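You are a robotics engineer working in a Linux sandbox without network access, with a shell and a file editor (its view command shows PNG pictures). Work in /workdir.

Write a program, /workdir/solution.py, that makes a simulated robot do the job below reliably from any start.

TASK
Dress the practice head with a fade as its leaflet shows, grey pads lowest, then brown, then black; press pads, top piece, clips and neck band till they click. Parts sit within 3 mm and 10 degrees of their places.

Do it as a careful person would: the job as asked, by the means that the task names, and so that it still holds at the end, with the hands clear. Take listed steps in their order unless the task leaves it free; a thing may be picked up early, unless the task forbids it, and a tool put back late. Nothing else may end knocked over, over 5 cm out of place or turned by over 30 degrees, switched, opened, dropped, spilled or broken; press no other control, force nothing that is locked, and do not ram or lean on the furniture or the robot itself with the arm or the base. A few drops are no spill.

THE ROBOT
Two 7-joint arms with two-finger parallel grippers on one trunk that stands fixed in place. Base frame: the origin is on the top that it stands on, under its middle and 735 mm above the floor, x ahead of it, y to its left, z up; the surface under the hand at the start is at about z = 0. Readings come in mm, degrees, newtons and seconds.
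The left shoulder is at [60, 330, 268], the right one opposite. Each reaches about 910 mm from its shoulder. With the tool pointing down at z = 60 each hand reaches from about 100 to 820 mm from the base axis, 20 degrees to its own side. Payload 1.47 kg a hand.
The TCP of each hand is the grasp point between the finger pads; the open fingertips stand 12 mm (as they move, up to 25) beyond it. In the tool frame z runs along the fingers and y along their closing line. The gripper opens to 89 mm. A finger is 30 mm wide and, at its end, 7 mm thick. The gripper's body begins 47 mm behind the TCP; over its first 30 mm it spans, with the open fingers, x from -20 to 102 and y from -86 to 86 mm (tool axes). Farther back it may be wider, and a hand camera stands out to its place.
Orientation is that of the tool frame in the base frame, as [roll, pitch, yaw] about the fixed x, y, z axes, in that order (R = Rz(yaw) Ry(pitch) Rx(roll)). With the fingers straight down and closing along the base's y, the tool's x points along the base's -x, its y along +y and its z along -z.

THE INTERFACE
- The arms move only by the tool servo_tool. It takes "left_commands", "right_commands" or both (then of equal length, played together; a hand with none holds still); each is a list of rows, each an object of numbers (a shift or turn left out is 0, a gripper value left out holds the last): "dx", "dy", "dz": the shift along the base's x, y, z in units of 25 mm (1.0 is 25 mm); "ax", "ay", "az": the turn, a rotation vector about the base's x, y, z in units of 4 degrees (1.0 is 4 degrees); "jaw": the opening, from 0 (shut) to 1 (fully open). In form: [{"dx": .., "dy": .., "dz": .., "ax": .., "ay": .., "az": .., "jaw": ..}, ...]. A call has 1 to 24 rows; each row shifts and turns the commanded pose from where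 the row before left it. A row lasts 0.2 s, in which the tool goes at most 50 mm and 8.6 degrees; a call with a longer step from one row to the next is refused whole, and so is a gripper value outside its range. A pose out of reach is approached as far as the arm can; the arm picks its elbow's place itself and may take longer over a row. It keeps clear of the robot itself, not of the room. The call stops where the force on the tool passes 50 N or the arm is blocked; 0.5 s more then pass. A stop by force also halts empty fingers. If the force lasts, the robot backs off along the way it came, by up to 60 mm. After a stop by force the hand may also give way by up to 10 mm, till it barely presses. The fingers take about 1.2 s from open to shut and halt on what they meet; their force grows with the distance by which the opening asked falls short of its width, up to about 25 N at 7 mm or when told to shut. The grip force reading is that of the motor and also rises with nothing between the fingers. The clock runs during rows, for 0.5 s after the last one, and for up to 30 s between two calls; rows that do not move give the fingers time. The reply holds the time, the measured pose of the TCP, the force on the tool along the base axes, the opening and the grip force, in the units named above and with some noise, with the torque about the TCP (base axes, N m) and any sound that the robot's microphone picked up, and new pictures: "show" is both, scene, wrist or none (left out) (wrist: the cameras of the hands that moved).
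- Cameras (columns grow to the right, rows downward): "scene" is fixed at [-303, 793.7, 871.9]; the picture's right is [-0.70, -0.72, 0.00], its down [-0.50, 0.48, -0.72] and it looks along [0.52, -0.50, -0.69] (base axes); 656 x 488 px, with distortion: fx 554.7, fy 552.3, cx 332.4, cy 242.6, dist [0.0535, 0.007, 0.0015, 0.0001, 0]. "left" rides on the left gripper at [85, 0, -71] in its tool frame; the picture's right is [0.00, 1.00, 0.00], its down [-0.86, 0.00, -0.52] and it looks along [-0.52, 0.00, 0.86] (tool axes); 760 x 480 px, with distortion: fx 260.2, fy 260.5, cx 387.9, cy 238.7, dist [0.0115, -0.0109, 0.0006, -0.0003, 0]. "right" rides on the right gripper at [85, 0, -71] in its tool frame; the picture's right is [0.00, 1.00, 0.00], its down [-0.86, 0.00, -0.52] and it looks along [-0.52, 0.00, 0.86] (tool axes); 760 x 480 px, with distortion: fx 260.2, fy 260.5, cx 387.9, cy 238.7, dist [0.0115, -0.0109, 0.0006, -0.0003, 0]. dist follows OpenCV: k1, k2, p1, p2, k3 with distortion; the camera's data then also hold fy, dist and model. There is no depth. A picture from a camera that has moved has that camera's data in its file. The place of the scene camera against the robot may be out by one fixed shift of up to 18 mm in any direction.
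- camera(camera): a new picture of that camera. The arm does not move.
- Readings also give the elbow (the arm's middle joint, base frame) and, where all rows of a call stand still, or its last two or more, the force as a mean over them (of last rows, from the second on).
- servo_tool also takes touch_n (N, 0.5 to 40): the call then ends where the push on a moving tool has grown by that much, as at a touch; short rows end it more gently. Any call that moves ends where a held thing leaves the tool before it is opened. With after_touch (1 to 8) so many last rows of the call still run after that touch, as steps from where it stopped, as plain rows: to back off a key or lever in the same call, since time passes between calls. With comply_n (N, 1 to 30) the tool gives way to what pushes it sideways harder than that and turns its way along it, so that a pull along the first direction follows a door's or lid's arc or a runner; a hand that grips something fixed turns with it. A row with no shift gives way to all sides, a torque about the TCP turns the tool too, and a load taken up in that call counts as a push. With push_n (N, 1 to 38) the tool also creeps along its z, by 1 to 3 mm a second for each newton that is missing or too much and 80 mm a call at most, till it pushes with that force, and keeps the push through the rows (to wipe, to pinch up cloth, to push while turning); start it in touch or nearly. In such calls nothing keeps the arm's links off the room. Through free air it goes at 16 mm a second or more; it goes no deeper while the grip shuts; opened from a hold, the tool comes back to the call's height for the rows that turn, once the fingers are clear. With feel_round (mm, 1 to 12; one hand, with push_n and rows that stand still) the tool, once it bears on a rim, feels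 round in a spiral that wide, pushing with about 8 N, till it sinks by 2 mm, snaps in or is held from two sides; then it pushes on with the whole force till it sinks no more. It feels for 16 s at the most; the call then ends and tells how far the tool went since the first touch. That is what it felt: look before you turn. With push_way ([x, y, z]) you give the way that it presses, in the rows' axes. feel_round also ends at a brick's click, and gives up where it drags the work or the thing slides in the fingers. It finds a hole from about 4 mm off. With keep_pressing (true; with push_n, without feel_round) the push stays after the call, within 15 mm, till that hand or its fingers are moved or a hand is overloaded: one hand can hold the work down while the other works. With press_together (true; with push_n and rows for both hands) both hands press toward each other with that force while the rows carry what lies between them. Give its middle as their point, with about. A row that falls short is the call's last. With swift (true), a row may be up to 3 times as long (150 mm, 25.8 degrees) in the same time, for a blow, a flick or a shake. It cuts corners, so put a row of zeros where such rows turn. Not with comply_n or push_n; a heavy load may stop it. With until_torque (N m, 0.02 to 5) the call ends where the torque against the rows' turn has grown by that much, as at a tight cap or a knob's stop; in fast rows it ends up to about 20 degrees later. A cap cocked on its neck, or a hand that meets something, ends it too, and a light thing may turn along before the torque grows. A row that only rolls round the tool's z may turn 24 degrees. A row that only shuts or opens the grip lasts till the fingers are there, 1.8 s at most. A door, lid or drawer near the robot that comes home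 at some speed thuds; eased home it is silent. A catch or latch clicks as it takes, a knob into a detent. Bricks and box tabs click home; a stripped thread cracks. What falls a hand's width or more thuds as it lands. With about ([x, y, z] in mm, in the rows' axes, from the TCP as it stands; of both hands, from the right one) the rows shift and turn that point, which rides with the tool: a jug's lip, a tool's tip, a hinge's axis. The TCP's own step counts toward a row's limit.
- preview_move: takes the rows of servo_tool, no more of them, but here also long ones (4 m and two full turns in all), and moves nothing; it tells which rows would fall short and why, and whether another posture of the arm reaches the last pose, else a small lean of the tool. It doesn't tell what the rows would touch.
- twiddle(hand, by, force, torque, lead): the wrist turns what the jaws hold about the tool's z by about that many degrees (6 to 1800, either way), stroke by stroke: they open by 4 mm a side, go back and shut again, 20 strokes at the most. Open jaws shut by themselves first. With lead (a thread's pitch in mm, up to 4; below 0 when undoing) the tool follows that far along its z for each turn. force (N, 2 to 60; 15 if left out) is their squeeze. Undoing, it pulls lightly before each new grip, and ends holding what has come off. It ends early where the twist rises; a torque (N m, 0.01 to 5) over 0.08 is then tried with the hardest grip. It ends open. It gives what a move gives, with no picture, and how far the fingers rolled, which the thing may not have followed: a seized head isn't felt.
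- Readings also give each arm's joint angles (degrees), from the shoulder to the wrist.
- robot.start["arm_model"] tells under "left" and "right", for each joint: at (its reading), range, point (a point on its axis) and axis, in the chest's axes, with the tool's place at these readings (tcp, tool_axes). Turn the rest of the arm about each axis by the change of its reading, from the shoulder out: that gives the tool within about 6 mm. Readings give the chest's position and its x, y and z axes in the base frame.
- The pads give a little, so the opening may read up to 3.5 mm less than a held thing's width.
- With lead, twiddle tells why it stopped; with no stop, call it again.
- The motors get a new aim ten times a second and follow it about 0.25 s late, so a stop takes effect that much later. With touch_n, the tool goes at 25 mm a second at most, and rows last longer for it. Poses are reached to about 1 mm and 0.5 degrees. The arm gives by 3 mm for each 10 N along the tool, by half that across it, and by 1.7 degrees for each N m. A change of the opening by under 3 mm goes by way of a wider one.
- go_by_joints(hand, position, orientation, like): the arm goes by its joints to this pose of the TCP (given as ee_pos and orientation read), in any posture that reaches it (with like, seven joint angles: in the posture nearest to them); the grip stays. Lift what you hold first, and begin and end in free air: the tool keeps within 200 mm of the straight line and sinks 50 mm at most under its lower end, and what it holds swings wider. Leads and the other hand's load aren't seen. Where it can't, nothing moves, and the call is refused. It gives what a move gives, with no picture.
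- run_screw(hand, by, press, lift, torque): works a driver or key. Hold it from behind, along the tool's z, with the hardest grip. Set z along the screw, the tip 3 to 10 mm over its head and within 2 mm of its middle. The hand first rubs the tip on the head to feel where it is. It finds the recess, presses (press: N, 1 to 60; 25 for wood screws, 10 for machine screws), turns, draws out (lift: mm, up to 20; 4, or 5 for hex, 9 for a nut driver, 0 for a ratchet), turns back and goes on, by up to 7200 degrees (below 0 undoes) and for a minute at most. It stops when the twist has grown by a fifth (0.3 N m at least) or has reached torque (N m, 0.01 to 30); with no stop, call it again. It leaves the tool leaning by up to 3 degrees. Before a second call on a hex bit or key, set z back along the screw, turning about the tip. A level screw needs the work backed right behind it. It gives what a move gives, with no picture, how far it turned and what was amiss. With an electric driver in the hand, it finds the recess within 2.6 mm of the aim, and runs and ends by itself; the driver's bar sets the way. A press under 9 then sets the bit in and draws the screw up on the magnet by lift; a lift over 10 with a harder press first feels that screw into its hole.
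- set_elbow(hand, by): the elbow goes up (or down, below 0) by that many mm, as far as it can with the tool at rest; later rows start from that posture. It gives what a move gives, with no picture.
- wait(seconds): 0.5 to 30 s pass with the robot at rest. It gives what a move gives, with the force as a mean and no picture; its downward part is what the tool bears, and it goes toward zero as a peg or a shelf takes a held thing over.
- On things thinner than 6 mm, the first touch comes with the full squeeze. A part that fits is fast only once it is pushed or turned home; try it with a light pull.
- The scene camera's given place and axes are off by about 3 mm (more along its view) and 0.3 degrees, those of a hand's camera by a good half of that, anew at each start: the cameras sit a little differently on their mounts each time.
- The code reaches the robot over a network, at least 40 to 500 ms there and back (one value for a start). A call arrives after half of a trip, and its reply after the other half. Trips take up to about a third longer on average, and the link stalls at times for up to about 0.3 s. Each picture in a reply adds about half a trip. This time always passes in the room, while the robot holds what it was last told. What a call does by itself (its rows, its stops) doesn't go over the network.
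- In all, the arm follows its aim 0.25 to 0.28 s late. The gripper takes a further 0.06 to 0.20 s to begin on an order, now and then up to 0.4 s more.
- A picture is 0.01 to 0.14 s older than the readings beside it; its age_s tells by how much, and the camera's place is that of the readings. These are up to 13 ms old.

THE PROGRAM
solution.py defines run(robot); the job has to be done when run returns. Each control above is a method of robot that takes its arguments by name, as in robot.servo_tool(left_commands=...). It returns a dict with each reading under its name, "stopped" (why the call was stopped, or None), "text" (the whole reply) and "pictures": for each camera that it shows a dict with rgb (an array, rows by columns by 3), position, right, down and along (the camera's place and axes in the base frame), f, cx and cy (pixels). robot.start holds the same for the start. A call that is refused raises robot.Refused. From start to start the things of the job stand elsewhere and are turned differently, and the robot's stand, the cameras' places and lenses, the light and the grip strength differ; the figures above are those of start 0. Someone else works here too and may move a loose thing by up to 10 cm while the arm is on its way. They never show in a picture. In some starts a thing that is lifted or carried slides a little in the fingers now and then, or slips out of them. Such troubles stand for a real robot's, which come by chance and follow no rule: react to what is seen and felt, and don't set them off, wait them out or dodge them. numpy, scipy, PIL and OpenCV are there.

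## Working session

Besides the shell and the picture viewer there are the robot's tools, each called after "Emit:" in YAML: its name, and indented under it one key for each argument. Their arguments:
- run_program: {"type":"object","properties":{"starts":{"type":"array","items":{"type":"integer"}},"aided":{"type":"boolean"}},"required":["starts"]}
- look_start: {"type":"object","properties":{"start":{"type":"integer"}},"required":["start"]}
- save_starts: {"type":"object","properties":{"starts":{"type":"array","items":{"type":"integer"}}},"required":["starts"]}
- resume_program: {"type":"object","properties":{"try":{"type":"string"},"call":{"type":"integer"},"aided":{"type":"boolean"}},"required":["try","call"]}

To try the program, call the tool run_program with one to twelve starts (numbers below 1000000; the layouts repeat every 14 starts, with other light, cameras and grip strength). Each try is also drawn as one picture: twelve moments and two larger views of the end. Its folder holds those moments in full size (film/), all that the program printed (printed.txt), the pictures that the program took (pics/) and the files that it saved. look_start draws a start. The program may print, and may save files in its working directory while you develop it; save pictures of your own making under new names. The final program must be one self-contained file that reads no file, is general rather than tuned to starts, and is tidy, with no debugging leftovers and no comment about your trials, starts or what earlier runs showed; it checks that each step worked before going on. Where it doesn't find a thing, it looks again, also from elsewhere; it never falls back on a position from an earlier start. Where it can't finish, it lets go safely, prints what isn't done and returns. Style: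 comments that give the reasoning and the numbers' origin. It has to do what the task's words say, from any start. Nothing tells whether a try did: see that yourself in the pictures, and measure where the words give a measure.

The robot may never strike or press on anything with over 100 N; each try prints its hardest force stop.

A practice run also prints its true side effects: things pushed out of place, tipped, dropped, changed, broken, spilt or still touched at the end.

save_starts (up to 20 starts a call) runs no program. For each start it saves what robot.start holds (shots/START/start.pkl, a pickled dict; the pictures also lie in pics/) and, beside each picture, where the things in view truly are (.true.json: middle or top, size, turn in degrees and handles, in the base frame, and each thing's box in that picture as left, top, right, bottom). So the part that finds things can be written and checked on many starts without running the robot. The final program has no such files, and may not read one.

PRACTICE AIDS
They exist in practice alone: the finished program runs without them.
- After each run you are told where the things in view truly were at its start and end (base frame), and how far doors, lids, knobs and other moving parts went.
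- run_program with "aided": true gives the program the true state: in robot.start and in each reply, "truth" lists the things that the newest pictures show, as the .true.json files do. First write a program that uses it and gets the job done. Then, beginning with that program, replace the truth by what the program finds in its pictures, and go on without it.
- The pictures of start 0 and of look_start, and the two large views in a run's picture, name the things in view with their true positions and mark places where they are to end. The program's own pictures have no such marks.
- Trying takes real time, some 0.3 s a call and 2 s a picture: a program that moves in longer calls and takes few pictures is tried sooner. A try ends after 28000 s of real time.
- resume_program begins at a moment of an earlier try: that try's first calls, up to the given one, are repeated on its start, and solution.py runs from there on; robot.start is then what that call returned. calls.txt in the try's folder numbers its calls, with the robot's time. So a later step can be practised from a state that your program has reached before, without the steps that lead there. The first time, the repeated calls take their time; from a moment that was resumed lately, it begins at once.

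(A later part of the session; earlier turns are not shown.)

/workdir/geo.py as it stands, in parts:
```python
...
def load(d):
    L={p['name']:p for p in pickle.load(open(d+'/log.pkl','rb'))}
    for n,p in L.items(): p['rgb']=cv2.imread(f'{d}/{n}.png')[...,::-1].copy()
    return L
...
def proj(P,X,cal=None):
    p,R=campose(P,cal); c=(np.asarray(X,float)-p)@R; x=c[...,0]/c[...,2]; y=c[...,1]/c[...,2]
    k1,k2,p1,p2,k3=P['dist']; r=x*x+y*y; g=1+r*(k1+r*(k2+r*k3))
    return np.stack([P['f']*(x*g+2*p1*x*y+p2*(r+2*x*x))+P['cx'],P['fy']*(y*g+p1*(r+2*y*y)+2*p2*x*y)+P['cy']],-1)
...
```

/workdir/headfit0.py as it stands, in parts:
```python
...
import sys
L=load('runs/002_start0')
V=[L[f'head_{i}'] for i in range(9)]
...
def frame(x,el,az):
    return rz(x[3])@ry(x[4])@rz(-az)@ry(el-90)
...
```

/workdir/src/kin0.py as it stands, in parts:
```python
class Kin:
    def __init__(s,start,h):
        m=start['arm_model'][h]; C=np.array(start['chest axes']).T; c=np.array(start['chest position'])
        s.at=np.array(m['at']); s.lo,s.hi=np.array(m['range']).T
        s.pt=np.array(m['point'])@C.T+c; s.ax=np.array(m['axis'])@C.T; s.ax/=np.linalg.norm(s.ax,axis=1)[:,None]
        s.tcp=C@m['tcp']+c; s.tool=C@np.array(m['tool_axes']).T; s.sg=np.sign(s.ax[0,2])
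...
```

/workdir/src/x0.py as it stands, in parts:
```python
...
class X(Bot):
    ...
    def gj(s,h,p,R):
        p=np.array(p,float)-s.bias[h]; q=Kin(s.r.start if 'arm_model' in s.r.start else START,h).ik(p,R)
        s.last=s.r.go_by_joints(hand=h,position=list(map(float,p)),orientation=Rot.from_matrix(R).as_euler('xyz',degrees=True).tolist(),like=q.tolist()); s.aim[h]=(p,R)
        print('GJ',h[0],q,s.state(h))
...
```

Emit:
run_program:
  starts: [0]
  aided: true

```text
start 0: the program crashed; ended at 28 s after 16 calls; force stops 0; side effects: none; picture: runs/006_start0/film.png
truly, at the start (base frame, mm): stubble pad middle [247.0, 390.0, 7.0], turned 170.0 degrees; stubble pad middle [187.0, 598.0, 7.0], turned -143.0 degrees; stubble pad middle [451.0, -234.0, 7.0], turned -28.0 degrees; short hair pad middle [271.0, 251.0, 10.0], turned 158.0 degrees; short hair pad middle [364.0, 538.0, 10.0], turned 25.0 degrees; short hair pad middle [373.0, -22.0, 10.0], turned -154.0 degrees; long hair pad middle [134.0, 475.0, 11.0], turned -55.0 degrees; long hair pad middle [335.0, 421.0, 11.0], turned -106.0 degrees; long hair pad middle [122.0, -56.0, 11.0], turned -84.0 degrees; top hair piece middle [493.0, 365.0, 24.0], turned -105.0 degrees; orange claw clip middle [351.0, -125.0, 15.0], turned 6.0 degrees; pink claw clip middle [214.0, 34.0, 15.0], turned -72.0 degrees; neck band middle [256.0, -229.0, 28.0], turned 18.0 degrees; practice head leaflet middle [601.0, -138.0, 133.0], turned -90.0 degrees
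truly, at the end (base frame, mm): stubble pad middle [247.0, 390.0, 7.0], turned 170.0 degrees; stubble pad middle [187.0, 598.0, 7.0], turned -143.0 degrees; short hair pad middle [271.0, 251.0, 10.0], turned 158.0 degrees; short hair pad middle [364.0, 538.0, 10.0], turned 25.0 degrees; long hair pad middle [134.0, 475.0, 11.0], turned -55.0 degrees; long hair pad middle [335.0, 421.0, 11.0], turned -106.0 degrees; long hair pad middle [122.0, -56.0, 11.0], turned -84.0 degrees; top hair piece middle [493.0, 365.0, 24.0], turned -105.0 degrees; pink claw clip middle [214.0, 34.0, 15.0], turned -72.0 degrees; neck band middle [256.0, -229.0, 28.0], turned 18.0 degrees
[0, 0, 0, 90, 0, 90, 0] [-8.1, 0.1, 8.1, 89.9, 0.0, 90.2, 0.0] [530.8 330.1 391.9] [530.9, 330.0, 391.5]
[0, 0, 0, 90, 0, 90, 0] [15.4, 0.0, -15.4, 89.9, 0.1, 90.1, 0.0] [ 531.  -329.9  391.8] [530.7, -330.3, 391.9]
GJ l [  8.4 -53.8  -1.1 137.7  57.4  86.7  99.2] t=10.1 aim=[260. 100. 480.] p=[259.9 100.2 480.4]  F=[-0.2 -0.6  0.4] gap=88.6 gf=0.0 
PIC side [-0.8 -0.7 -0.2] []
[-60, 0, 0, 90, 0, 90, 0] [-16.5, 0.1, -43.6, 89.9, 0.0, 90.0, -0.2] [ 295.7 -737.9  391.8] [295.0, -738.4, 392.1]
[-90, 0, 0, 30, 0, 60, 0] [-64.1, 0.5, -26.7, 29.1, 1.0, 60.7, -0.3] [  60.2 -733.6  972.4] [60.1, -733.3, 971.7]
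PIC back [-0.8 -0.7 -0.3] []
GJ l [  9.3  -0.5  -0.   82.3   8.8 137.4  13.7] t=17.6 aim=[330. 250. 450.] p=[329.9 250.1 449.9]  F=[-0.3  0.6  0.1] gap=88.6 gf=0.0 
PIC pole [-1.4 -0.3 -0.7] []
GJ l [ 43.2 -21.6   0.  111.3 -41.1 121.8 -59.1] t=20.0 aim=[330. 300. 450.] p=[329.9 299.4 449.8]  F=[0.1 0.3 0.2] gap=88.6 gf=0.1 
PIC wall1 [-1.   0.  -0.3] []
GJ l [ -30.5  -33.4    0.1  127.9  -47.2   64.  -107.1] t=22.5 aim=[330. 650. 450.] p=[330.2 650.3 449.9]  F=[-1.  -0.5  0.3] gap=88.6 gf=0.0 
PIC wall2 [-1.2  0.2 -0.1] []
GJ l [-55.8  -8.6   0.  118.6  52.5  74.2  77. ] t=27.1 aim=[450. 600. 350.] p=[450.1 600.4 350. ]  F=[0.8 0.2 0.3] gap=88.6 gf=0.0 
PIC win1 [-0.7 -0.1 -0.4] []
Traceback (most recent call last):
  File "solution.py", line 141, in run
    b.gj('left',[620,550,300],rz(-90)@ry(-50)@DOWN); pic('left','win2')
    ~~~~^^^^^^^^^^^^^^^^^^^^^^^^^^^^^^^^^^^^^^^^^^^
  File "solution.py", line 106, in gj
    s.last=s.r.go_by_joints(hand=h,position=list(map(float,p)),orientation=Rot.from_matrix(R).as_euler('xyz',degrees=True).tolist(),like=q.tolist()); s.aim[h]=(p,R)
           ~~~~~~~~~~~~~~~~^^^^^^^^^^^^^^^^^^^^^^^^^^^^^^^^^^^^^^^^^^^^^^^^^^^^^^^^^^^^^^^^^^^^^^^^^^^^^^^^^^^^^^^^^^^^^^^^^^^^^^^^^^^^^^^^^^^^^^^^^
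Refused: it found no way there; nothing moved
```

```bash
cd /workdir; cat > t.py <<'E'
from geo import *
L=load('runs/006_start0')
def rect(P,o,a,b,ra,rb,s=1,g=50):
    u,w=np.meshgrid(np.arange(*ra,s),np.arange(rb[1],rb[0],-s)); X=np.array(o)+u[...,None]*a+w[...,None]*b
    uv=proj(P,X).astype(np.float32); im=cv2.remap(P['rgb'][...,::-1].copy(),uv[...,0],uv[...,1],cv2.INTER_CUBIC)
    for k in range(ra[0],ra[1],g): x=int((k-ra[0])/s); cv2.line(im,(x,0),(x,2000),(0,200,0),1); cv2.putText(im,str(k),(x,im.shape[0]-5),0,.4,(0,0,255))
    for k in range(rb[0],rb[1],g): y=int((rb[1]-k)/s); cv2.line(im,(0,y),(2000,y),(0,200,0),1); cv2.putText(im,str(k),(0,y),0,.4,(0,0,255))
    return im
X,Y,Z=np.eye(3)
a=np.hstack([rect(L['side'],[60,-330,0],X,Z,(-150,550),(0,1000)),rect(L['back'],[60,-350,0],X,Z,(-200,200),(0,1000)),rect(L['pole'],[0,0,0],X,Z,(-300,300),(0,1000))])
b=np.hstack([cv2.resize(L[n]['rgb'][...,::-1],(w,358)) for n,w in(('wall2',566),('win1',567),('win2',567))])
cv2.imwrite('v/a.jpg',np.vstack([a,b]))
E
python3 t.py
```

```text
Traceback (most recent call last):
  File "/workdir/t.py", line 11, in <module>
    b=np.hstack([cv2.resize(L[n]['rgb'][...,::-1],(w,358)) for n,w in(('wall2',566),('win1',567),('win2',567))])
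                            ~^^^
KeyError: 'win2'
```

View /workdir/v/a.jpg

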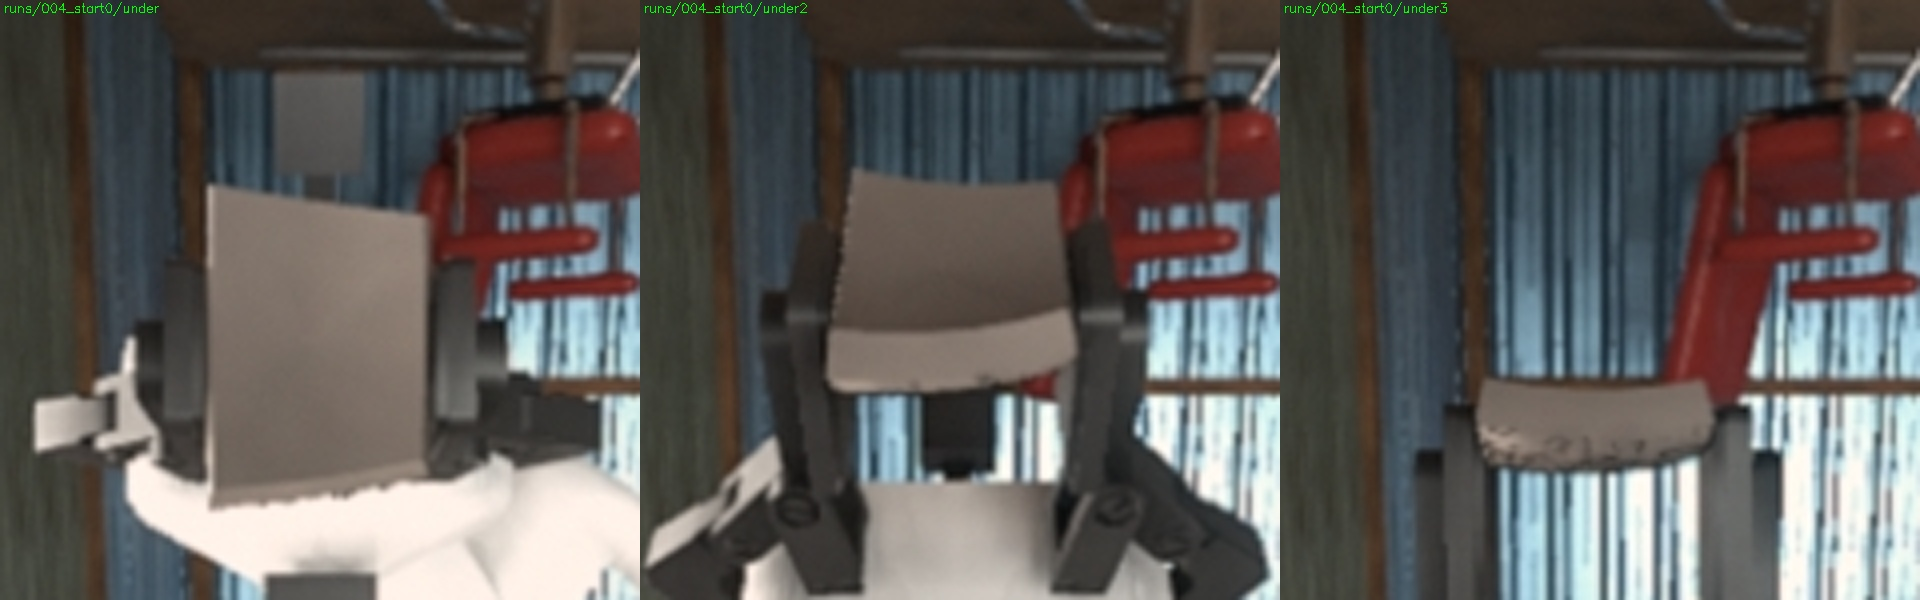

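```bash
cd /workdir; sed -i "s/('win2',567)/('wall1',567)/" t.py; python3 t.py
```

```text
(no output)
```

View /workdir/v/a.jpg

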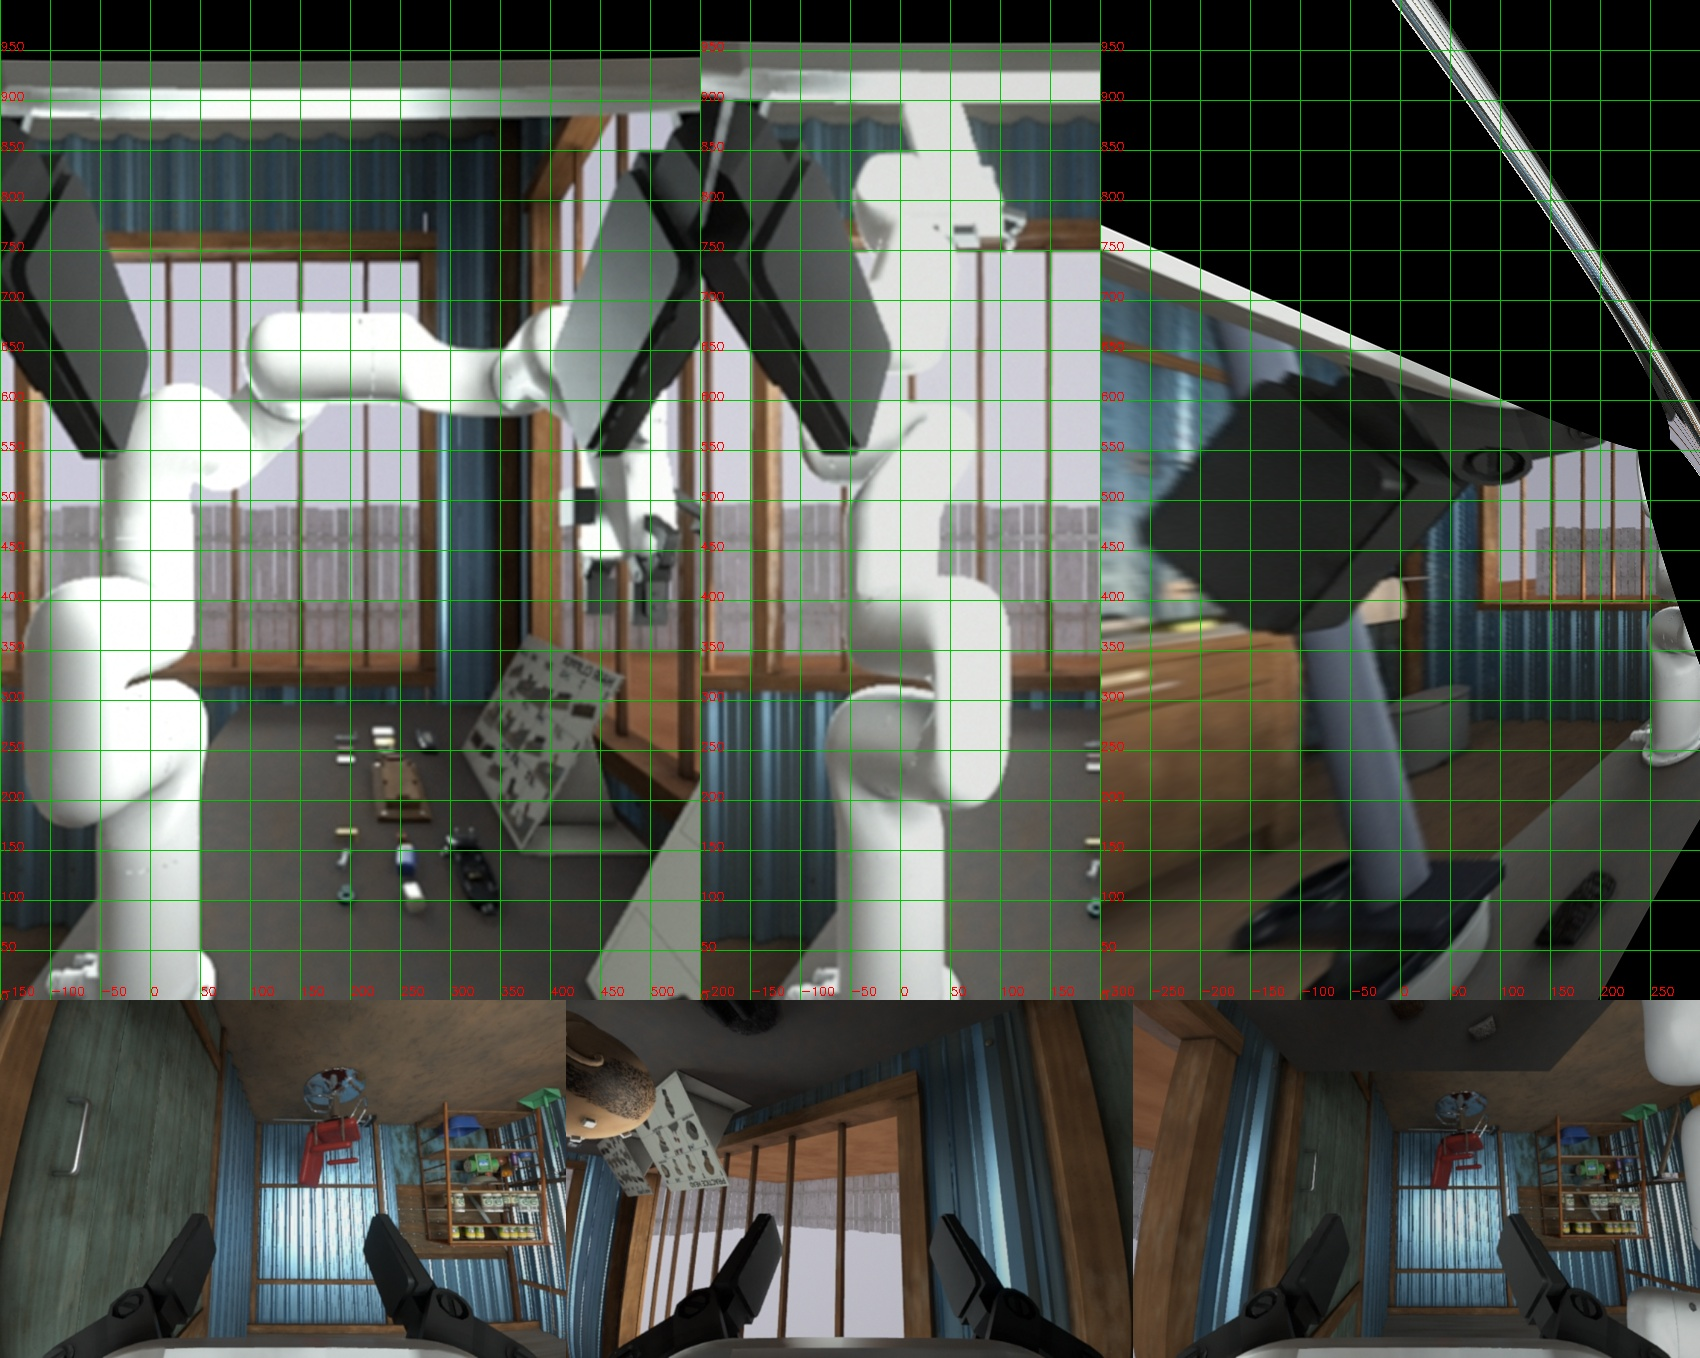

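```bash
cd /workdir; mkdir -p prog; cat > prog/10_geometry.py <<'E'
"""Dress the practice head: nine hair pads, the top piece, two claw clips and the neck band.

The hand cameras find the head by its studs and the parts by their outlines. Each part is then
picked up, looked at in the fingers, carried along a path checked against the head, the leaflet
and the robot itself, and pressed on till the microphone hears it snap.

Lengths are in mm, angles in degrees, forces in N; a pose is a 4 x 4 matrix in the base frame.
"""
import itertools
import re

import cv2
import numpy as np
from scipy.ndimage import gaussian_filter1d
from scipy.spatial.transform import Rotation

norm = np.linalg.norm
HANDS = ("left", "right")


# ------------------------------------------------------------------------------------ geometry

def shift(x=0.0, y=0.0, z=0.0):
    pose = np.eye(4)
    pose[:3, 3] = x, y, z
    return pose


def turn(axis, degrees):
    """The turn about "x", "y" or "z"; an array of angles gives an array of poses."""
    angle = np.radians(degrees)
    i, j = {"x": (1, 2), "y": (2, 0), "z": (0, 1)}[axis]
    pose = np.zeros(np.shape(angle) + (4, 4)) + np.eye(4)
    pose[..., i, i] = pose[..., j, j] = np.cos(angle)
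    pose[..., j, i] = np.sin(angle)
    pose[..., i, j] = -np.sin(angle)
    return pose


def nudge(six):
    """The pose of a shift and a rotation vector."""
    pose = shift(*six[:3])
    pose[:3, :3] = cv2.Rodrigues(np.radians(np.asarray(six[3:6], float)))[0]
    return pose


def six_of(pose):
    return np.r_[pose[:3, 3], Rotation.from_matrix(pose[:3, :3]).as_rotvec(degrees=True)]


def inverse(pose):
    return np.linalg.inv(pose)


def carry(pose, points):
    return np.asarray(points, float) @ pose[:3, :3].T + pose[:3, 3]


def apart(a, b):
    """The distance and the angle between two poses."""
    six = six_of(inverse(a) @ b)
    return norm(six[:3]), norm(six[3:])


def heading(pose):
    return np.degrees(np.arctan2(pose[1, 0], pose[0, 0]))


def box(xs, ys, zs):
    return np.array(list(itertools.product(xs, ys, zs)), float)


def box_distance(points, low, high):
    """Signed distance from an axis-parallel box."""
    out = np.maximum(np.subtract(low, points), np.subtract(points, high))
    return norm(np.maximum(out, 0), axis=-1) + np.minimum(out.max(-1), 0)


def rod_distance(points, a, b):
    """Distance from the line segment a-b."""
    a, way = np.asarray(a, float), np.subtract(b, a)
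    along = np.clip((points - a) @ way / (way @ way), 0, 1)
    return norm(points - a - along[..., None] * way, axis=-1)


DOWN = turn("y", 180)  # the tool's axes with the fingers straight down
E
cat > prog/30_camera.py <<'E'


# ------------------------------------------------------------------------------------ pictures

# A hand camera in its tool frame, from the robot's data; columns: right, down, along, place.
MOUNT = np.array([[0, -0.856, -0.517, 85], [1, 0, 0, 0], [0, -0.517, 0.856, -71], [0, 0, 0, 1.0]])


class View:
    """A picture with its camera; `skew` is how the camera truly sits against its given place."""

    def __init__(self, picture, skew=np.eye(4), gap=None):
        self.rgb = np.asarray(picture["rgb"], np.float32)
        self.focal = np.array([picture["f"], picture.get("fy", picture["f"])])
        self.middle = np.array([picture["cx"], picture["cy"]])
        self.dist = np.array(picture.get("dist", np.zeros(5)), float)
        self.given = shift(*picture["position"])
        axes = np.column_stack([picture["right"], picture["down"], picture["along"]])
        self.given[:3, :3] = Rotation.from_matrix(axes).as_matrix()
        self.pose = self.given @ skew
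        self.tool = self.given @ inverse(MOUNT)
        self.gap = gap  # the fingers' opening; None for the fixed camera

    @property
    def place(self):
        return self.pose[:3, 3]

    def project(self, points, pose=None):
        local = carry(inverse(self.pose if pose is None else pose), points)
        # Points behind the camera or far off its axis are kept outside the picture: the
        # distortion polynomial would fold them back into it.
        xy = local[..., :2] / np.maximum(local[..., 2:], 1e-3)
        xy = xy / np.maximum(1, norm(xy, axis=-1, keepdims=True) / 2.0)
        x, y = xy[..., 0], xy[..., 1]
        k1, k2, p1, p2, k3 = self.dist
        rr = x * x + y * y
        radial = 1 + rr * (k1 + rr * (k2 + rr * k3))
        bent = np.stack([x * radial + 2 * p1 * x * y + p2 * (rr + 2 * x * x),
                         y * radial + 2 * p2 * x * y + p1 * (rr + 2 * y * y)], -1)
        return bent * self.focal + self.middle

    def shadow(self, pieces, grow=0):
        """The mask of the pixels that these convex pieces cover."""
        mask = np.zeros(self.rgb.shape[:2], np.uint8)
        for piece in pieces:
            if carry(inverse(self.pose), piece)[:, 2].max() > 0:
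                hull = cv2.convexHull(np.round(self.project(piece)).astype(np.int32))
                cv2.fillConvexPoly(mask, hull, 1)
        return cv2.dilate(mask, disc(grow)) if grow else mask

    def own_hand(self, grow=3):
        """The pixels that the camera's own gripper covers."""
        pieces = [] if self.gap is None else carry(self.tool, gripper_pieces(self.gap))
        return self.shadow(pieces, grow)


def disc(radius):
    return cv2.getStructuringElement(cv2.MORPH_ELLIPSE, (2 * radius + 1,) * 2)


def blur(image, sigma):
    return cv2.GaussianBlur(image, (0, 0), sigma)


def sample(image, pixels, outside=0):
    pixels = np.asarray(pixels, np.float32)
    return cv2.remap(image, pixels[..., 0], pixels[..., 1], cv2.INTER_LINEAR,
                     borderValue=(outside,) * 3)


class Grid:
    """A map of a level rectangle: rows run along the base's x, columns along its y."""

    def __init__(self, low, high, step):
        self.low, self.step = np.array(low, float), step
        self.xy = np.stack(np.meshgrid(np.arange(low[0], high[0], step),
                                       np.arange(low[1], high[1], step), indexing="ij"), -1)
        self.shape = self.xy.shape[:2]

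    def at(self, height):
        return np.dstack([self.xy, np.full(self.shape, float(height))])
E
cat > prog/20_shapes.py <<'E'


# -------------------------------------------------------------------------------------- shapes
# The kit's dimensions, measured by triangulation. A shape is an array of convex pieces of eight
# corners each.

# The head's frame lies on the table under the middle of the skull, x toward the crown. The skull
# is a ball, bowed forward on a neck that is bolted to the table.
SKULL_RADIUS = 89.0
SKULL = shift(z=134.0) @ turn("y", 68.0)  # z runs from the neck to the crown
ROWS = {"grey": -26.5, "brown": 0.0, "black": 27.0}  # the studs' latitudes
COLUMNS = (37.6, 0.0, -37.6)  # and longitudes
CROWN = 63.7  # the latitude of the top piece's stud


def on_skull(latitude, longitude, radius=SKULL_RADIUS):
    """A frame on the skull: z outward, y toward the crown."""
    return (SKULL @ turn("z", -90 - longitude) @ turn("x", 90 - latitude) @ shift(z=radius))


STUD_FRAMES = [on_skull(lat, lon) for lat in ROWS.values() for lon in COLUMNS] + [on_skull(CROWN, 0)]
STUD = box((-5.5, 5.5), (-5.5, 5.5), (-0.5, 6.5))


def tip_length(gap):
    """How far the fingertips stand beyond the TCP: they swing on 55 mm links, from 12 mm when
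    open to 25 mm at a gap of 18."""
    return np.sqrt(55.0 ** 2 - (gap / 2 - 9) ** 2) - 30.0


def gripper_pieces(gap):
    """What the hand camera sees of its own gripper, in the tool frame."""
    tip, inner = tip_length(gap), gap / 2
    pieces = [box((-30, 33), (-54, 54), (-66, -46))]
    for side in (-1, 1):
        pieces += [box((-16, 16), side * np.array([inner, inner + 7.5]), (tip - 40, tip)),
                   box((-9, 9), side * np.array([inner + 5, inner + 13]), (tip - 44, tip - 9)),
                   box((-15, 15), side * np.array([inner, inner + 20]), (tip - 62, tip - 37)),
                   box((-12, 12), side * np.array([inner + 8, inner + 48]), (tip - 76, tip - 48))]
    return np.array(pieces)
E
cat > prog/40_head.py <<'E'


# ---------------------------------------------------------------------------- finding the head

def spot_head(views):
    """The head's pose to a few mm, and how clearly it showed: the place and heading at which
    the most studs fall on white spots in tan skin."""
    grid = Grid((0, -900), (900, 900), 2.0)
    tops = np.array([carry(frame, [0, 0, 5.0]) for frame in STUD_FRAMES[:9]])
    layers = np.zeros((len(tops),) + grid.shape, np.float32)
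    for view in views:
        for layer, top in zip(layers, tops):
            flat = sample(blur(view.rgb, 0.7), view.project(grid.at(top[2])))
            red, blue = flat[..., 0] + 8, flat[..., 2] + 8
            # Opening with a disc wider than a stud (11 mm) leaves the skin round it.
            whiter = cv2.morphologyEx(blue / red, cv2.MORPH_TOPHAT, disc(5))
            lighter = cv2.morphologyEx(np.log(blue), cv2.MORPH_TOPHAT, disc(5))
            skin = blue / red - whiter < 0.8
            spot = np.clip(whiter / 0.25, 0, 1) * np.clip(lighter / 0.4, 0, 1) * skin
            np.maximum(layer, blur(spot.astype(np.float32), 1.5), out=layer)
    best = (0.0, None)
    for yaw in range(-180, 180, 3):
        steps = np.round(carry(turn("z", yaw), tops)[:, :2] / grid.step).astype(int)
        votes = sum(np.roll(layer, -step, (0, 1)) for layer, step in zip(layers, steps))
        cell = np.unravel_index(votes.argmax(), grid.shape)
        if votes[cell] / len(tops) > best[0]:
            best = (votes[cell] / len(tops), shift(*grid.xy[cell]) @ turn("z", yaw))
    return best[1], best[0]
E
cat > build.sh <<'E'
cat prog/*.py > lib.py
E
sh build.sh; cat > t.py <<'E'
from lib import *
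import pickle,time,json
np.set_printoptions(precision=1,suppress=True,linewidth=200)
H={}
for i in range(14):
    s=pickle.load(open(f'shots/{i}/start.pkl','rb')); t=time.time()
    out=[]
    for cams in (('left','right'),('left',),('right',),('scene',)):
        p,c=spot_head([View(s['pictures'][h]) for h in cams]); out.append(f'{p[:2,3]} {heading(p):.0f} {c:.2f}')
        if len(cams)==2: H[i]=p
    T={}
    for c in ['scene','left','right']:
        for th in json.load(open(f'shots/{i}/pics/000_{c}.true.json'))['things']: T[(th['name'],tuple(th['centre']))]=th
    lf=[(carry(inverse(H[i]),k[1]),v['yaw']-heading(H[i])) for k,v in T.items() if 'leaf' in k[0]]
    print(i,out,round(time.time()-t,1),lf)
    H[i]=(H[i],list(T.values()))
pickle.dump(H,open('heads.pkl','wb'))
E
python3 t.py
```

```text
0 ['[376. 144.] 0 0.90', '[376. 142.] 0 0.55', '[376. 144.] 0 0.78', '[368. 134.] 0 0.38'] 2.4 [(array([ 225., -282.,  133.]), np.float64(-90.0))]
1 ['[376. 446.] 0 0.40', '[294. 436.] -69 0.27', '[330. 318.] -42 0.30', '[376. 436.] 0 0.60'] 2.4 [(array([ 205., -334.,  133.]), np.float64(-93.0))]
2 ['[376.  46.] 3 0.50', '[374.  42.] 0 0.41', '[376.  44.] 0 0.41', '[378.  32.] 0 0.53'] 2.4 []
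3 ['[374.  -6.] 0 0.64', '[344. 118.] 27 0.33', '[374.  -6.] 0 0.64', '[374.  -8.] 0 0.62'] 2.4 []
4 ['[ 326. -106.] 0 0.75', '[ 320. -110.] -3 0.33', '[ 326. -106.] 0 0.75', '[ 328. -114.] 0 0.40'] 2.4 []
5 ['[ 376. -156.] 0 0.86', '[ 380. -152.] 3 0.50', '[ 374. -156.] 0 0.58', '[ 382. -138.] 0 0.58'] 2.4 []
6 ['[376.  46.] 0 0.64', '[324. 170.] 42 0.30', '[376.  44.] 0 0.51', '[378. -38.] -9 0.42'] 2.3 []
7 ['[ 374. -156.] 0 0.84', '[ 376. -154.] 0 0.40', '[ 374. -156.] 0 0.75', '[ 370. -138.] 0 0.73'] 2.3 []
8 ['[376. -56.] 0 0.56', '[306.  30.] 159 0.22', '[376. -56.] 0 0.45', '[392. -74.] 0 0.30'] 2.4 [(array([ 208., -175.,  133.]), np.float64(-90.0))]
9 ['[376.  -6.] 0 0.47', '[374.  -6.] 0 0.37', '[376.  -6.] 0 0.46', '[394.  -6.] -3 0.47'] 2.6 []
10 ['[374. -56.] 0 0.77', '[376. -52.] 3 0.44', '[374. -56.] 0 0.54', '[360. -48.] 0 0.86'] 2.8 [(array([ 227., -229.,  133.]), np.float64(-90.0))]
11 ['[ 324. -106.] 0 0.74', '[ 324. -102.] 0 0.45', '[ 324. -106.] 0 0.73', '[ 318. -104.] 0 0.48'] 2.8 []
12 ['[376. -56.] 0 0.58', '[378. -54.] 3 0.40', '[374. -56.] 0 0.56', '[366. -58.] 0 0.69'] 2.4 []
13 ['[376.  44.] 0 0.82', '[380.  44.] 3 0.50', '[376.  44.] 0 0.82', '[394.  48.] 0 0.71'] 2.4 []
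```

```bash
cd /workdir; cat > prog/60_arm.py <<'E'


# ---------------------------------------------------------------------------------- kinematics

# Link lengths, as in robot.start["arm_model"]: shoulder to elbow, elbow to wrist, wrist to TCP.
UPPER_ARM = np.array([52.5, 0, 293.0])
FOREARM = np.array([-77.5, 0, 342.5])
WRIST = np.array([-76.0, 0, 247.0])

# Balls that cover the arm: link, centre in that link's frame, radius. Link 0 is the column.
ARM_BALLS = np.array([
    (0, 0, 0, -268, 66), (0, 0, 0, -225, 52), (0, 0, 0, -185, 52), (0, 0, 0, -145, 52),
    (0, 0, 0, -100, 54), (0, 0, 0, -50, 58), (1, 0, -20, 0, 58),
    (2, 0, 60, 0, 56), (2, 0, 62, 50, 54), (2, 0, 58, 100, 54), (2, 0, 0, 115, 50),
    (2, 0, 0, 165, 48), (3, 0, 0, 215, 48), (3, 15, 10, 260, 52), (3, 52, 20, 293, 56),
    (4, 0, -55, 0, 54), (4, -40, -55, 45, 52), (4, -75, -48, 88, 52), (4, -77, 0, 100, 48),
    (4, -77, 0, 150, 46), (5, 0, 0, -140, 46), (5, 20, 0, -95, 44), (5, 20, 20, -50, 44),
    (5, 0, 35, 0, 44), (6, 0, -35, 0, 48), (6, -40, -20, 0, 52), (6, -76, 0, -10, 44),
    (6, -76, 0, 35, 44), (6, -76, 0, 75, 44)], float)
BALL_LINK = ARM_BALLS[:, 0].astype(int)


def hand_balls(gap):
    """Balls that cover the gripper and its camera in the tool frame, the last 20 mm of the
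    fingers left out: those go where the work is."""
    tip, inner = tip_length(gap), gap / 2
    balls = [(86, 0, -86, 24), (55, 0, -105, 16), (-40, 0, -100, 26)]
    for side in (-1, 1):
        balls += [(0, 14 * side, -135, 38), (3, 20 * side, -100, 36), (5, 26 * side, -70, 29),
                  (0, (inner + 30) * side, tip - 77, 16), (0, (inner + 17) * side, tip - 56, 17),
                  (0, (inner + 2) * side, tip - 36, 17)]
    return np.array(balls, float)


def wrap(degrees):
    return (degrees + 180) % 360 - 180


class Arm:
    """One arm's geometry. Joint angles are kept with the right arm's signs: the left arm is the
    same machine, with its odd joints read the other way round."""

    def __init__(self, start, hand):
        model = start["arm_model"][hand]
        odd = np.sign(model["axis"][0][2])
        self.sign = np.array([odd, 1, odd, 1, odd, 1, odd])
        self.base = shift(*np.add(start["chest position"], model["point"][0]))
        self.low, self.high = np.array(model["range"]).T

    def frames(self, joints):
        """The frames of the column, the six links and the tool, for each row of joint angles."""
        q = np.atleast_2d(joints).T
        steps = (turn("z", q[0]), turn("y", q[1]), turn("z", q[2]),
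                 shift(*UPPER_ARM) @ turn("y", q[3]), shift(*FOREARM) @ turn("z", q[4]),
                 turn("y", q[5]), shift(*WRIST) @ turn("z", q[6] + 180))
        first = np.broadcast_to(self.base, steps[0].shape)
        return np.stack(list(itertools.accumulate(steps, np.matmul, initial=first)), 1)

    def slack(self, joints):
        """How far the tightest joint is from its end."""
        return np.minimum(joints - self.low, self.high - joints).min(-1)

    def postures(self, pose):
        """The postures that reach a pose. With the last joint fixed the wrist's place is known
        and the other six follow in closed form, so that joint is swept."""
        q7 = np.repeat(np.arange(-172.0, 173, 2), 2)
        link6 = pose @ turn("z", -q7 - 180) @ shift(*-WRIST)
        reach = link6[:, :3, 3] - self.base[:3, 3]
        upper, fore = norm(UPPER_ARM), norm(FOREARM)
        with np.errstate(invalid="ignore"):
            bend = np.arccos(((reach ** 2).sum(1) - upper ** 2 - fore ** 2) / (2 * upper * fore))
            q4 = np.degrees(bend + np.arcsin(UPPER_ARM[0] / upper) - np.arcsin(FOREARM[0] / fore))
            in4 = FOREARM + turn("y", -q4)[:, :3, :3] @ UPPER_ARM
            in6 = np.einsum("nij,ni->nj", link6[:, :3, :3], reach)
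            spread = np.arccos(in4[:, 2] / np.hypot(in6[:, 0], in6[:, 2]))
        q6 = np.degrees(np.arctan2(-in6[:, 0], in6[:, 2]) + spread * np.resize([1, -1], len(q7)))
        in5 = np.einsum("nij,nj->ni", turn("y", q6)[:, :3, :3], in6)
        q5 = np.degrees(np.arctan2(0, in4[:, 0]) - np.arctan2(in5[:, 1], in5[:, 0]))
        link3 = link6 @ turn("y", -q6) @ turn("z", -q5) @ turn("y", -q4)
        q1 = np.degrees(np.arctan2(link3[:, 1, 2], link3[:, 0, 2]))
        q2 = np.degrees(np.arccos(np.clip(link3[:, 2, 2], -1, 1)))
        q3 = np.degrees(np.arctan2(link3[:, 2, 1], -link3[:, 2, 0]))
        joints = wrap(np.r_[np.c_[q1, q2, q3, q4, q5, q6, q7],
                            np.c_[q1 + 180, -q2, q3 + 180, q4, q5, q6, q7]])
        return joints[self.slack(joints) > 3]

    def follow(self, joints, poses):
        """The postures that the arm passes when the tool goes through these nearby poses with
        the least joint motion, for several first postures at once. NaN: it can't follow."""
        joints, passed = np.atleast_2d(joints).copy(), []
        for pose in poses:
            for _ in range(3):
                frames = self.frames(joints)
                tool = frames[:, 7]
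                axes = np.stack([frames[:, j + 1, :3, 2 - j % 2] for j in range(7)], 1)
                levers = tool[:, None, :3, 3] - frames[:, 1:, :3, 3]
                jacobian = np.concatenate([np.cross(axes, levers) / 300, axes], -1)
                twist = np.cross(tool[:, :3, :3], pose[:3, :3], axis=-2).sum(-1) / 2
                error = np.c_[(pose[:3, 3] - tool[:, :3, 3]) / 300, twist]
                gram = jacobian.transpose(0, 2, 1) @ jacobian + 1e-4 * np.eye(6)
                joints += np.degrees(jacobian @ np.linalg.solve(gram, error[..., None]))[..., 0]
            passed.append(np.where(norm(error, axis=1, keepdims=True) < 0.002, joints, np.nan))
        return np.stack(passed, 1)
E
sh build.sh; cat > t.py <<'E'
from lib import *
import pickle,time,json,geo
np.set_printoptions(precision=1,suppress=True,linewidth=200)
def balls(a,q,gap=89):
    F=a.frames(q)[0]; hb=hand_balls(gap)
    return np.r_[np.einsum('nij,nj->ni',F[BALL_LINK,:3,:3],ARM_BALLS[:,1:4])+F[BALL_LINK,:3,3],carry(F[7],hb[:,:3])],np.r_[ARM_BALLS[:,4],hb[:,3]]
def draw(P,qs):
    v=View(P); im=P['rgb'][...,::-1].copy()
    for h,q in qs.items():
        a=A[h]; c,r=balls(a,np.array(q)*a.sign); m=np.zeros(im.shape[:2],np.uint8)
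        for ci,ri in zip(c,r):
            z=carry(inverse(v.pose),ci)[2]
            if z>150: cv2.circle(m,tuple(v.project(ci).astype(int)),int(ri*v.focal[0]/z),1,-1)
        cv2.drawContours(im,cv2.findContours(m,cv2.RETR_LIST,1)[0],-1,(0,0,255),1)
    return cv2.resize(im,(640,476))
ims=[]
for i in (1,2,5,8):
    s=pickle.load(open(f'shots/{i}/start.pkl','rb')); A={h:Arm(s,h) for h in HANDS}
    for h in HANDS:
        a=A[h];q=np.array(s[h+'_joint angles'])*a.sign;T=a.frames(q)[0,7];t=time.time();Q=a.postures(T);t=time.time()-t
        print(T[:3,3],s[h+'_ee_pos'],six_of(T@DOWN)[3:],len(Q),abs(a.frames(Q)[:,7]-T).max(),abs(Q-q).max(1).min(),t,a.follow(q,[T@shift(z=30)]))
    ims.append(draw(s['pictures']['scene'],{h:s[h+'_joint angles'] for h in HANDS}))
L=geo.load('runs/006_start0')
for n in('side','back'): ims.append(draw(L[n],{'right':L[n]['q']['right']}))
cv2.imwrite('v/a.jpg',np.vstack([np.hstack(ims[:3]),np.hstack(ims[3:])]))
E
python3 t.py
```

```text
[ 67.7 730.5 458.3] [68.5, 730.3, 458.7] [-0.   0.   0.1] 113 6.821210263296962e-13 5.187699720472025 0.0008895397186279297 [[[ 88.3 -11.9   0.5  96.4   0.1  95.5 -91.3]]]
[318.8  34.2 382.8] [318.7, 34.0, 383.3] [-0. -0. -0.] 109 7.958078640513122e-13 4.170980528641266 0.0005247592926025391 [[[  49.7   -6.1    4.6  103.1    0.5   83.  -125.8]]]
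[269.7 283.6 455.2] [270.1, 283.7, 455.4] [0. 0. 0.] 267 6.252776074688882e-13 0.30190876001096 0.0006411075592041016 [[[-64.6 -53.5  21.7 119.6  18.6 110.9 135.5]]]
[319.8   5.3 494.2] [320.4, 4.9, 494.1] [ 0.1 -0.1  0.1] 105 1.4779288903810084e-12 2.8954616482224083e-13 0.0005285739898681641 [[[  47.4   -4.6    4.5   82.6    0.4  101.9 -128.2]]]
[320.8  -1.6 469.4] [320.4, -1.9, 470.2] [0.1 0.  0.1] 95 9.663381206337363e-13 4.844414685526317 0.0005927085876464844 [[[-48.5  -7.   -3.   89.5  -0.3  97.6 128.4]]]
[ 311.3 -379.9  504.4] [311.2, -379.9, 504.9] [ 0.1  0.  -0.1] 222 6.821210263296962e-13 0.38397157466594933 0.00047516822814941406 [[[-56.2 -39.4  22.  104.9  14.9 111.7 146.8]]]
[299.2 252.4 431.7] [299.0, 252.9, 431.7] [-0.  -0.1 -0.1] 261 6.821210263296962e-13 1.261139179332396 0.0005176067352294922 [[[-51.  -44.6  17.7 122.4  12.6 100.4 144.3]]]
[384.6 -77.2 453.6] [384.1, -76.7, 454.0] [-0.  -0.  -0.1] 101 5.684341886080801e-13 4.510960663433664 0.0004944801330566406 [[[  33.7  -10.1    3.6   95.5    0.6   94.7 -142.6]]]
```

View /workdir/v/a.jpg

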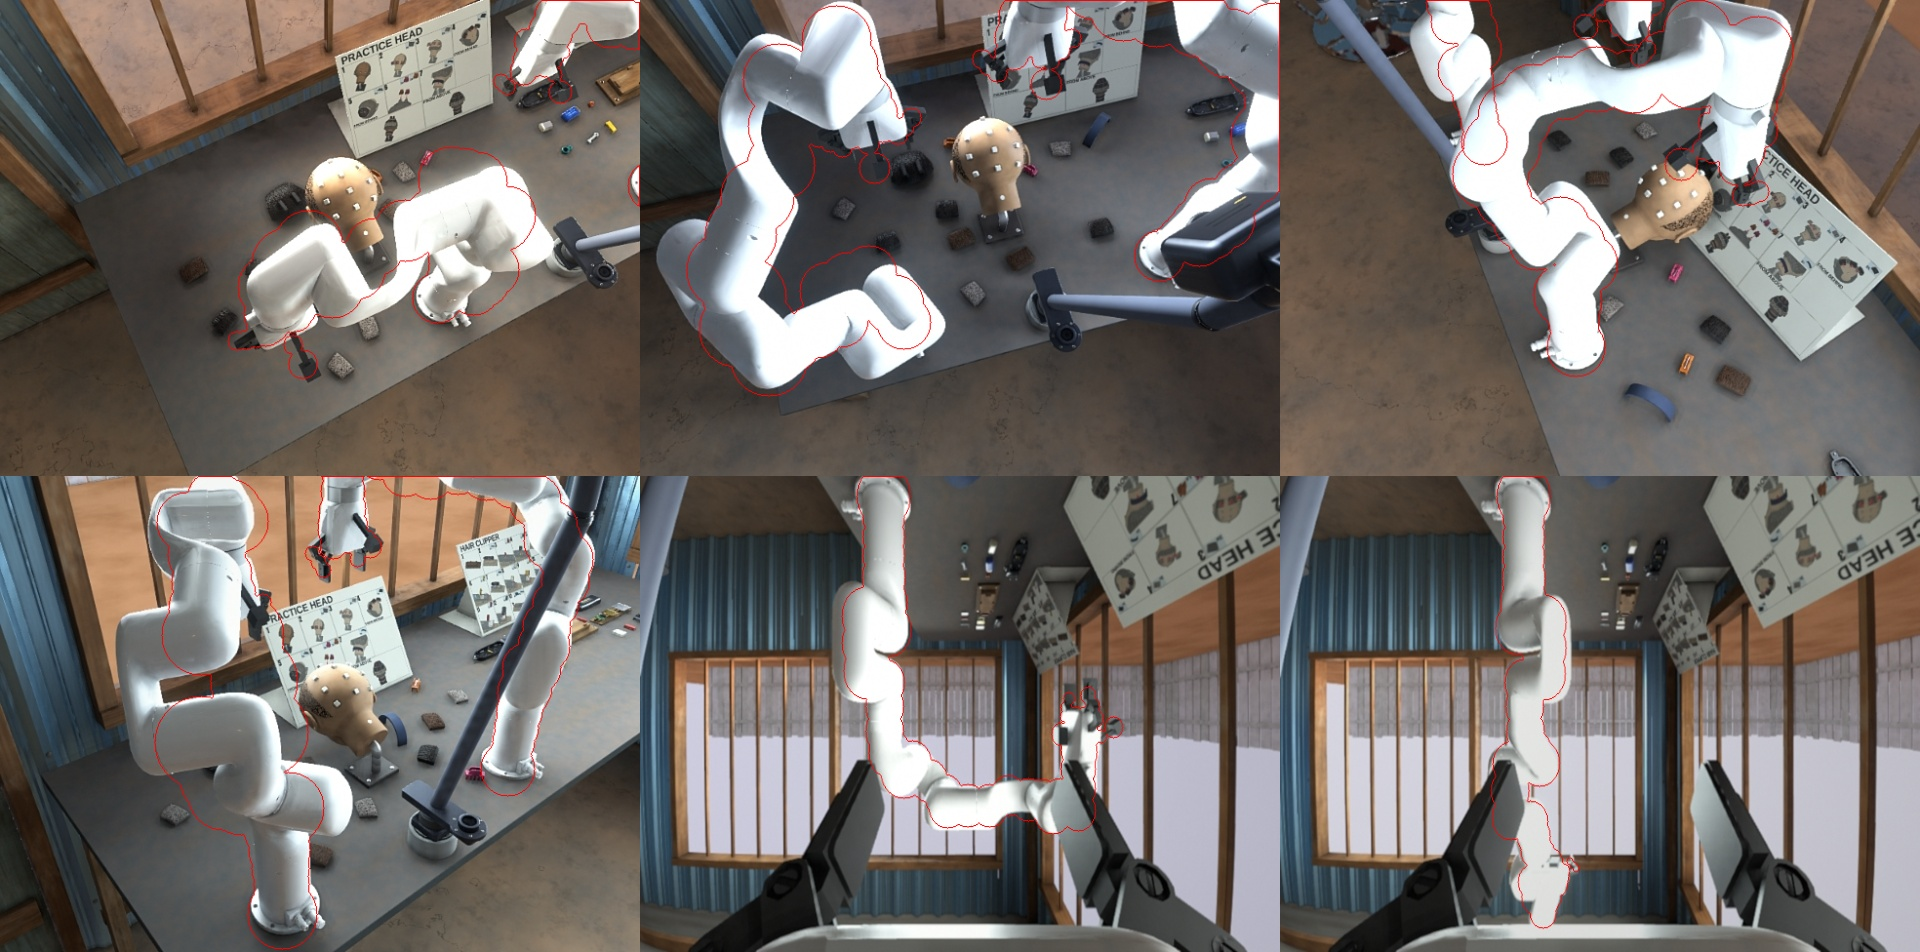

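```bash
cd /workdir; python3 - <<'E'
s=open('prog/60_arm.py').read()
s=s.replace('''Joint angles are kept with the right arm's signs: the left arm is the
    same machine, with its odd joints read the other way round."""''','''The left arm is the right one's mirror image, so its odd joints read
    the other way round; joint angles are kept here with the right arm's signs."""''')
s=s.replace('''        self.low, self.high = np.array(model["range"]).T
''','''        self.low, self.high = np.array(model["range"]).T
        self.cover = np.c_[ARM_BALLS[:, 1:4] * [1, odd, 1], np.ones(len(ARM_BALLS))]
''')
s=s.replace('''    def slack(self''','''    def balls(self, joints, on_tool):
        """Centres and radii of the arm's balls, followed by those given in the tool frame."""
        frames = self.frames(joints)
        arm = (frames[:, BALL_LINK, :3] @ self.cover[..., None])[..., 0]
        hand = on_tool[:, :3] @ frames[:, 7, :3, :3].transpose(0, 2, 1) + frames[:, 7, None, :3, 3]
        return np.concatenate([arm, hand], 1), np.r_[ARM_BALLS[:, 4], on_tool[:, 3]]

    def slack(self''')
open('prog/60_arm.py','w').write(s)
E
sh build.sh; cat > t.py <<'E'
from lib import *
import pickle,geo
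H=pickle.load(open('heads.pkl','rb'))
L=geo.load('runs/002_start0');L6=geo.load('runs/006_start0');L3=geo.load('runs/003_start0')
def rect(P,o,a,b,ra,rb,s=1,g=50):
    u,w=np.meshgrid(np.arange(*ra,s),np.arange(rb[1],rb[0],-s)); X=np.array(o)+u[...,None]*a+w[...,None]*b
    im=sample(P['rgb'][...,::-1].copy(),View(P).project(X))
    for k in range(ra[0],ra[1],g): x=int((k-ra[0])/s); cv2.line(im,(x,0),(x,2000),(0,200,0),1); cv2.putText(im,str(k),(x,im.shape[0]-5),0,.4,(0,0,255))
    for k in range(rb[0],rb[1],g): y=int((rb[1]-k)/s); cv2.line(im,(0,y),(2000,y),(0,200,0),1); cv2.putText(im,str(k),(0,y),0,.4,(0,0,255))
    return im
X,Y,Z=np.eye(3)
s6=pickle.load(open('shots/6/start.pkl','rb'));s1=pickle.load(open('shots/1/start.pkl','rb'))
a=np.hstack([rect(s6['pictures']['scene'],[375,45,0],X,Z,(-250,150),(-50,250),.5),rect(s6['pictures']['scene'],[0,0,0],X,Z,(-400,1100),(0,900),1.5,100)])
b=np.hstack([rect(s1['pictures']['left'],[375,445,0],X,Y,(-600,600),(-400,800),2,100),rect(s6['pictures']['left'],[375,45,6],X,Y,(-300,0),(-150,150),.5),rect(L3['o2l'],[375,145,0],X,Y,(-600,600),(-600,600),2,100)])
cv2.imwrite('v/a.jpg',np.vstack([a,b]))
E
python3 t.py
```

```text
(no output)
```

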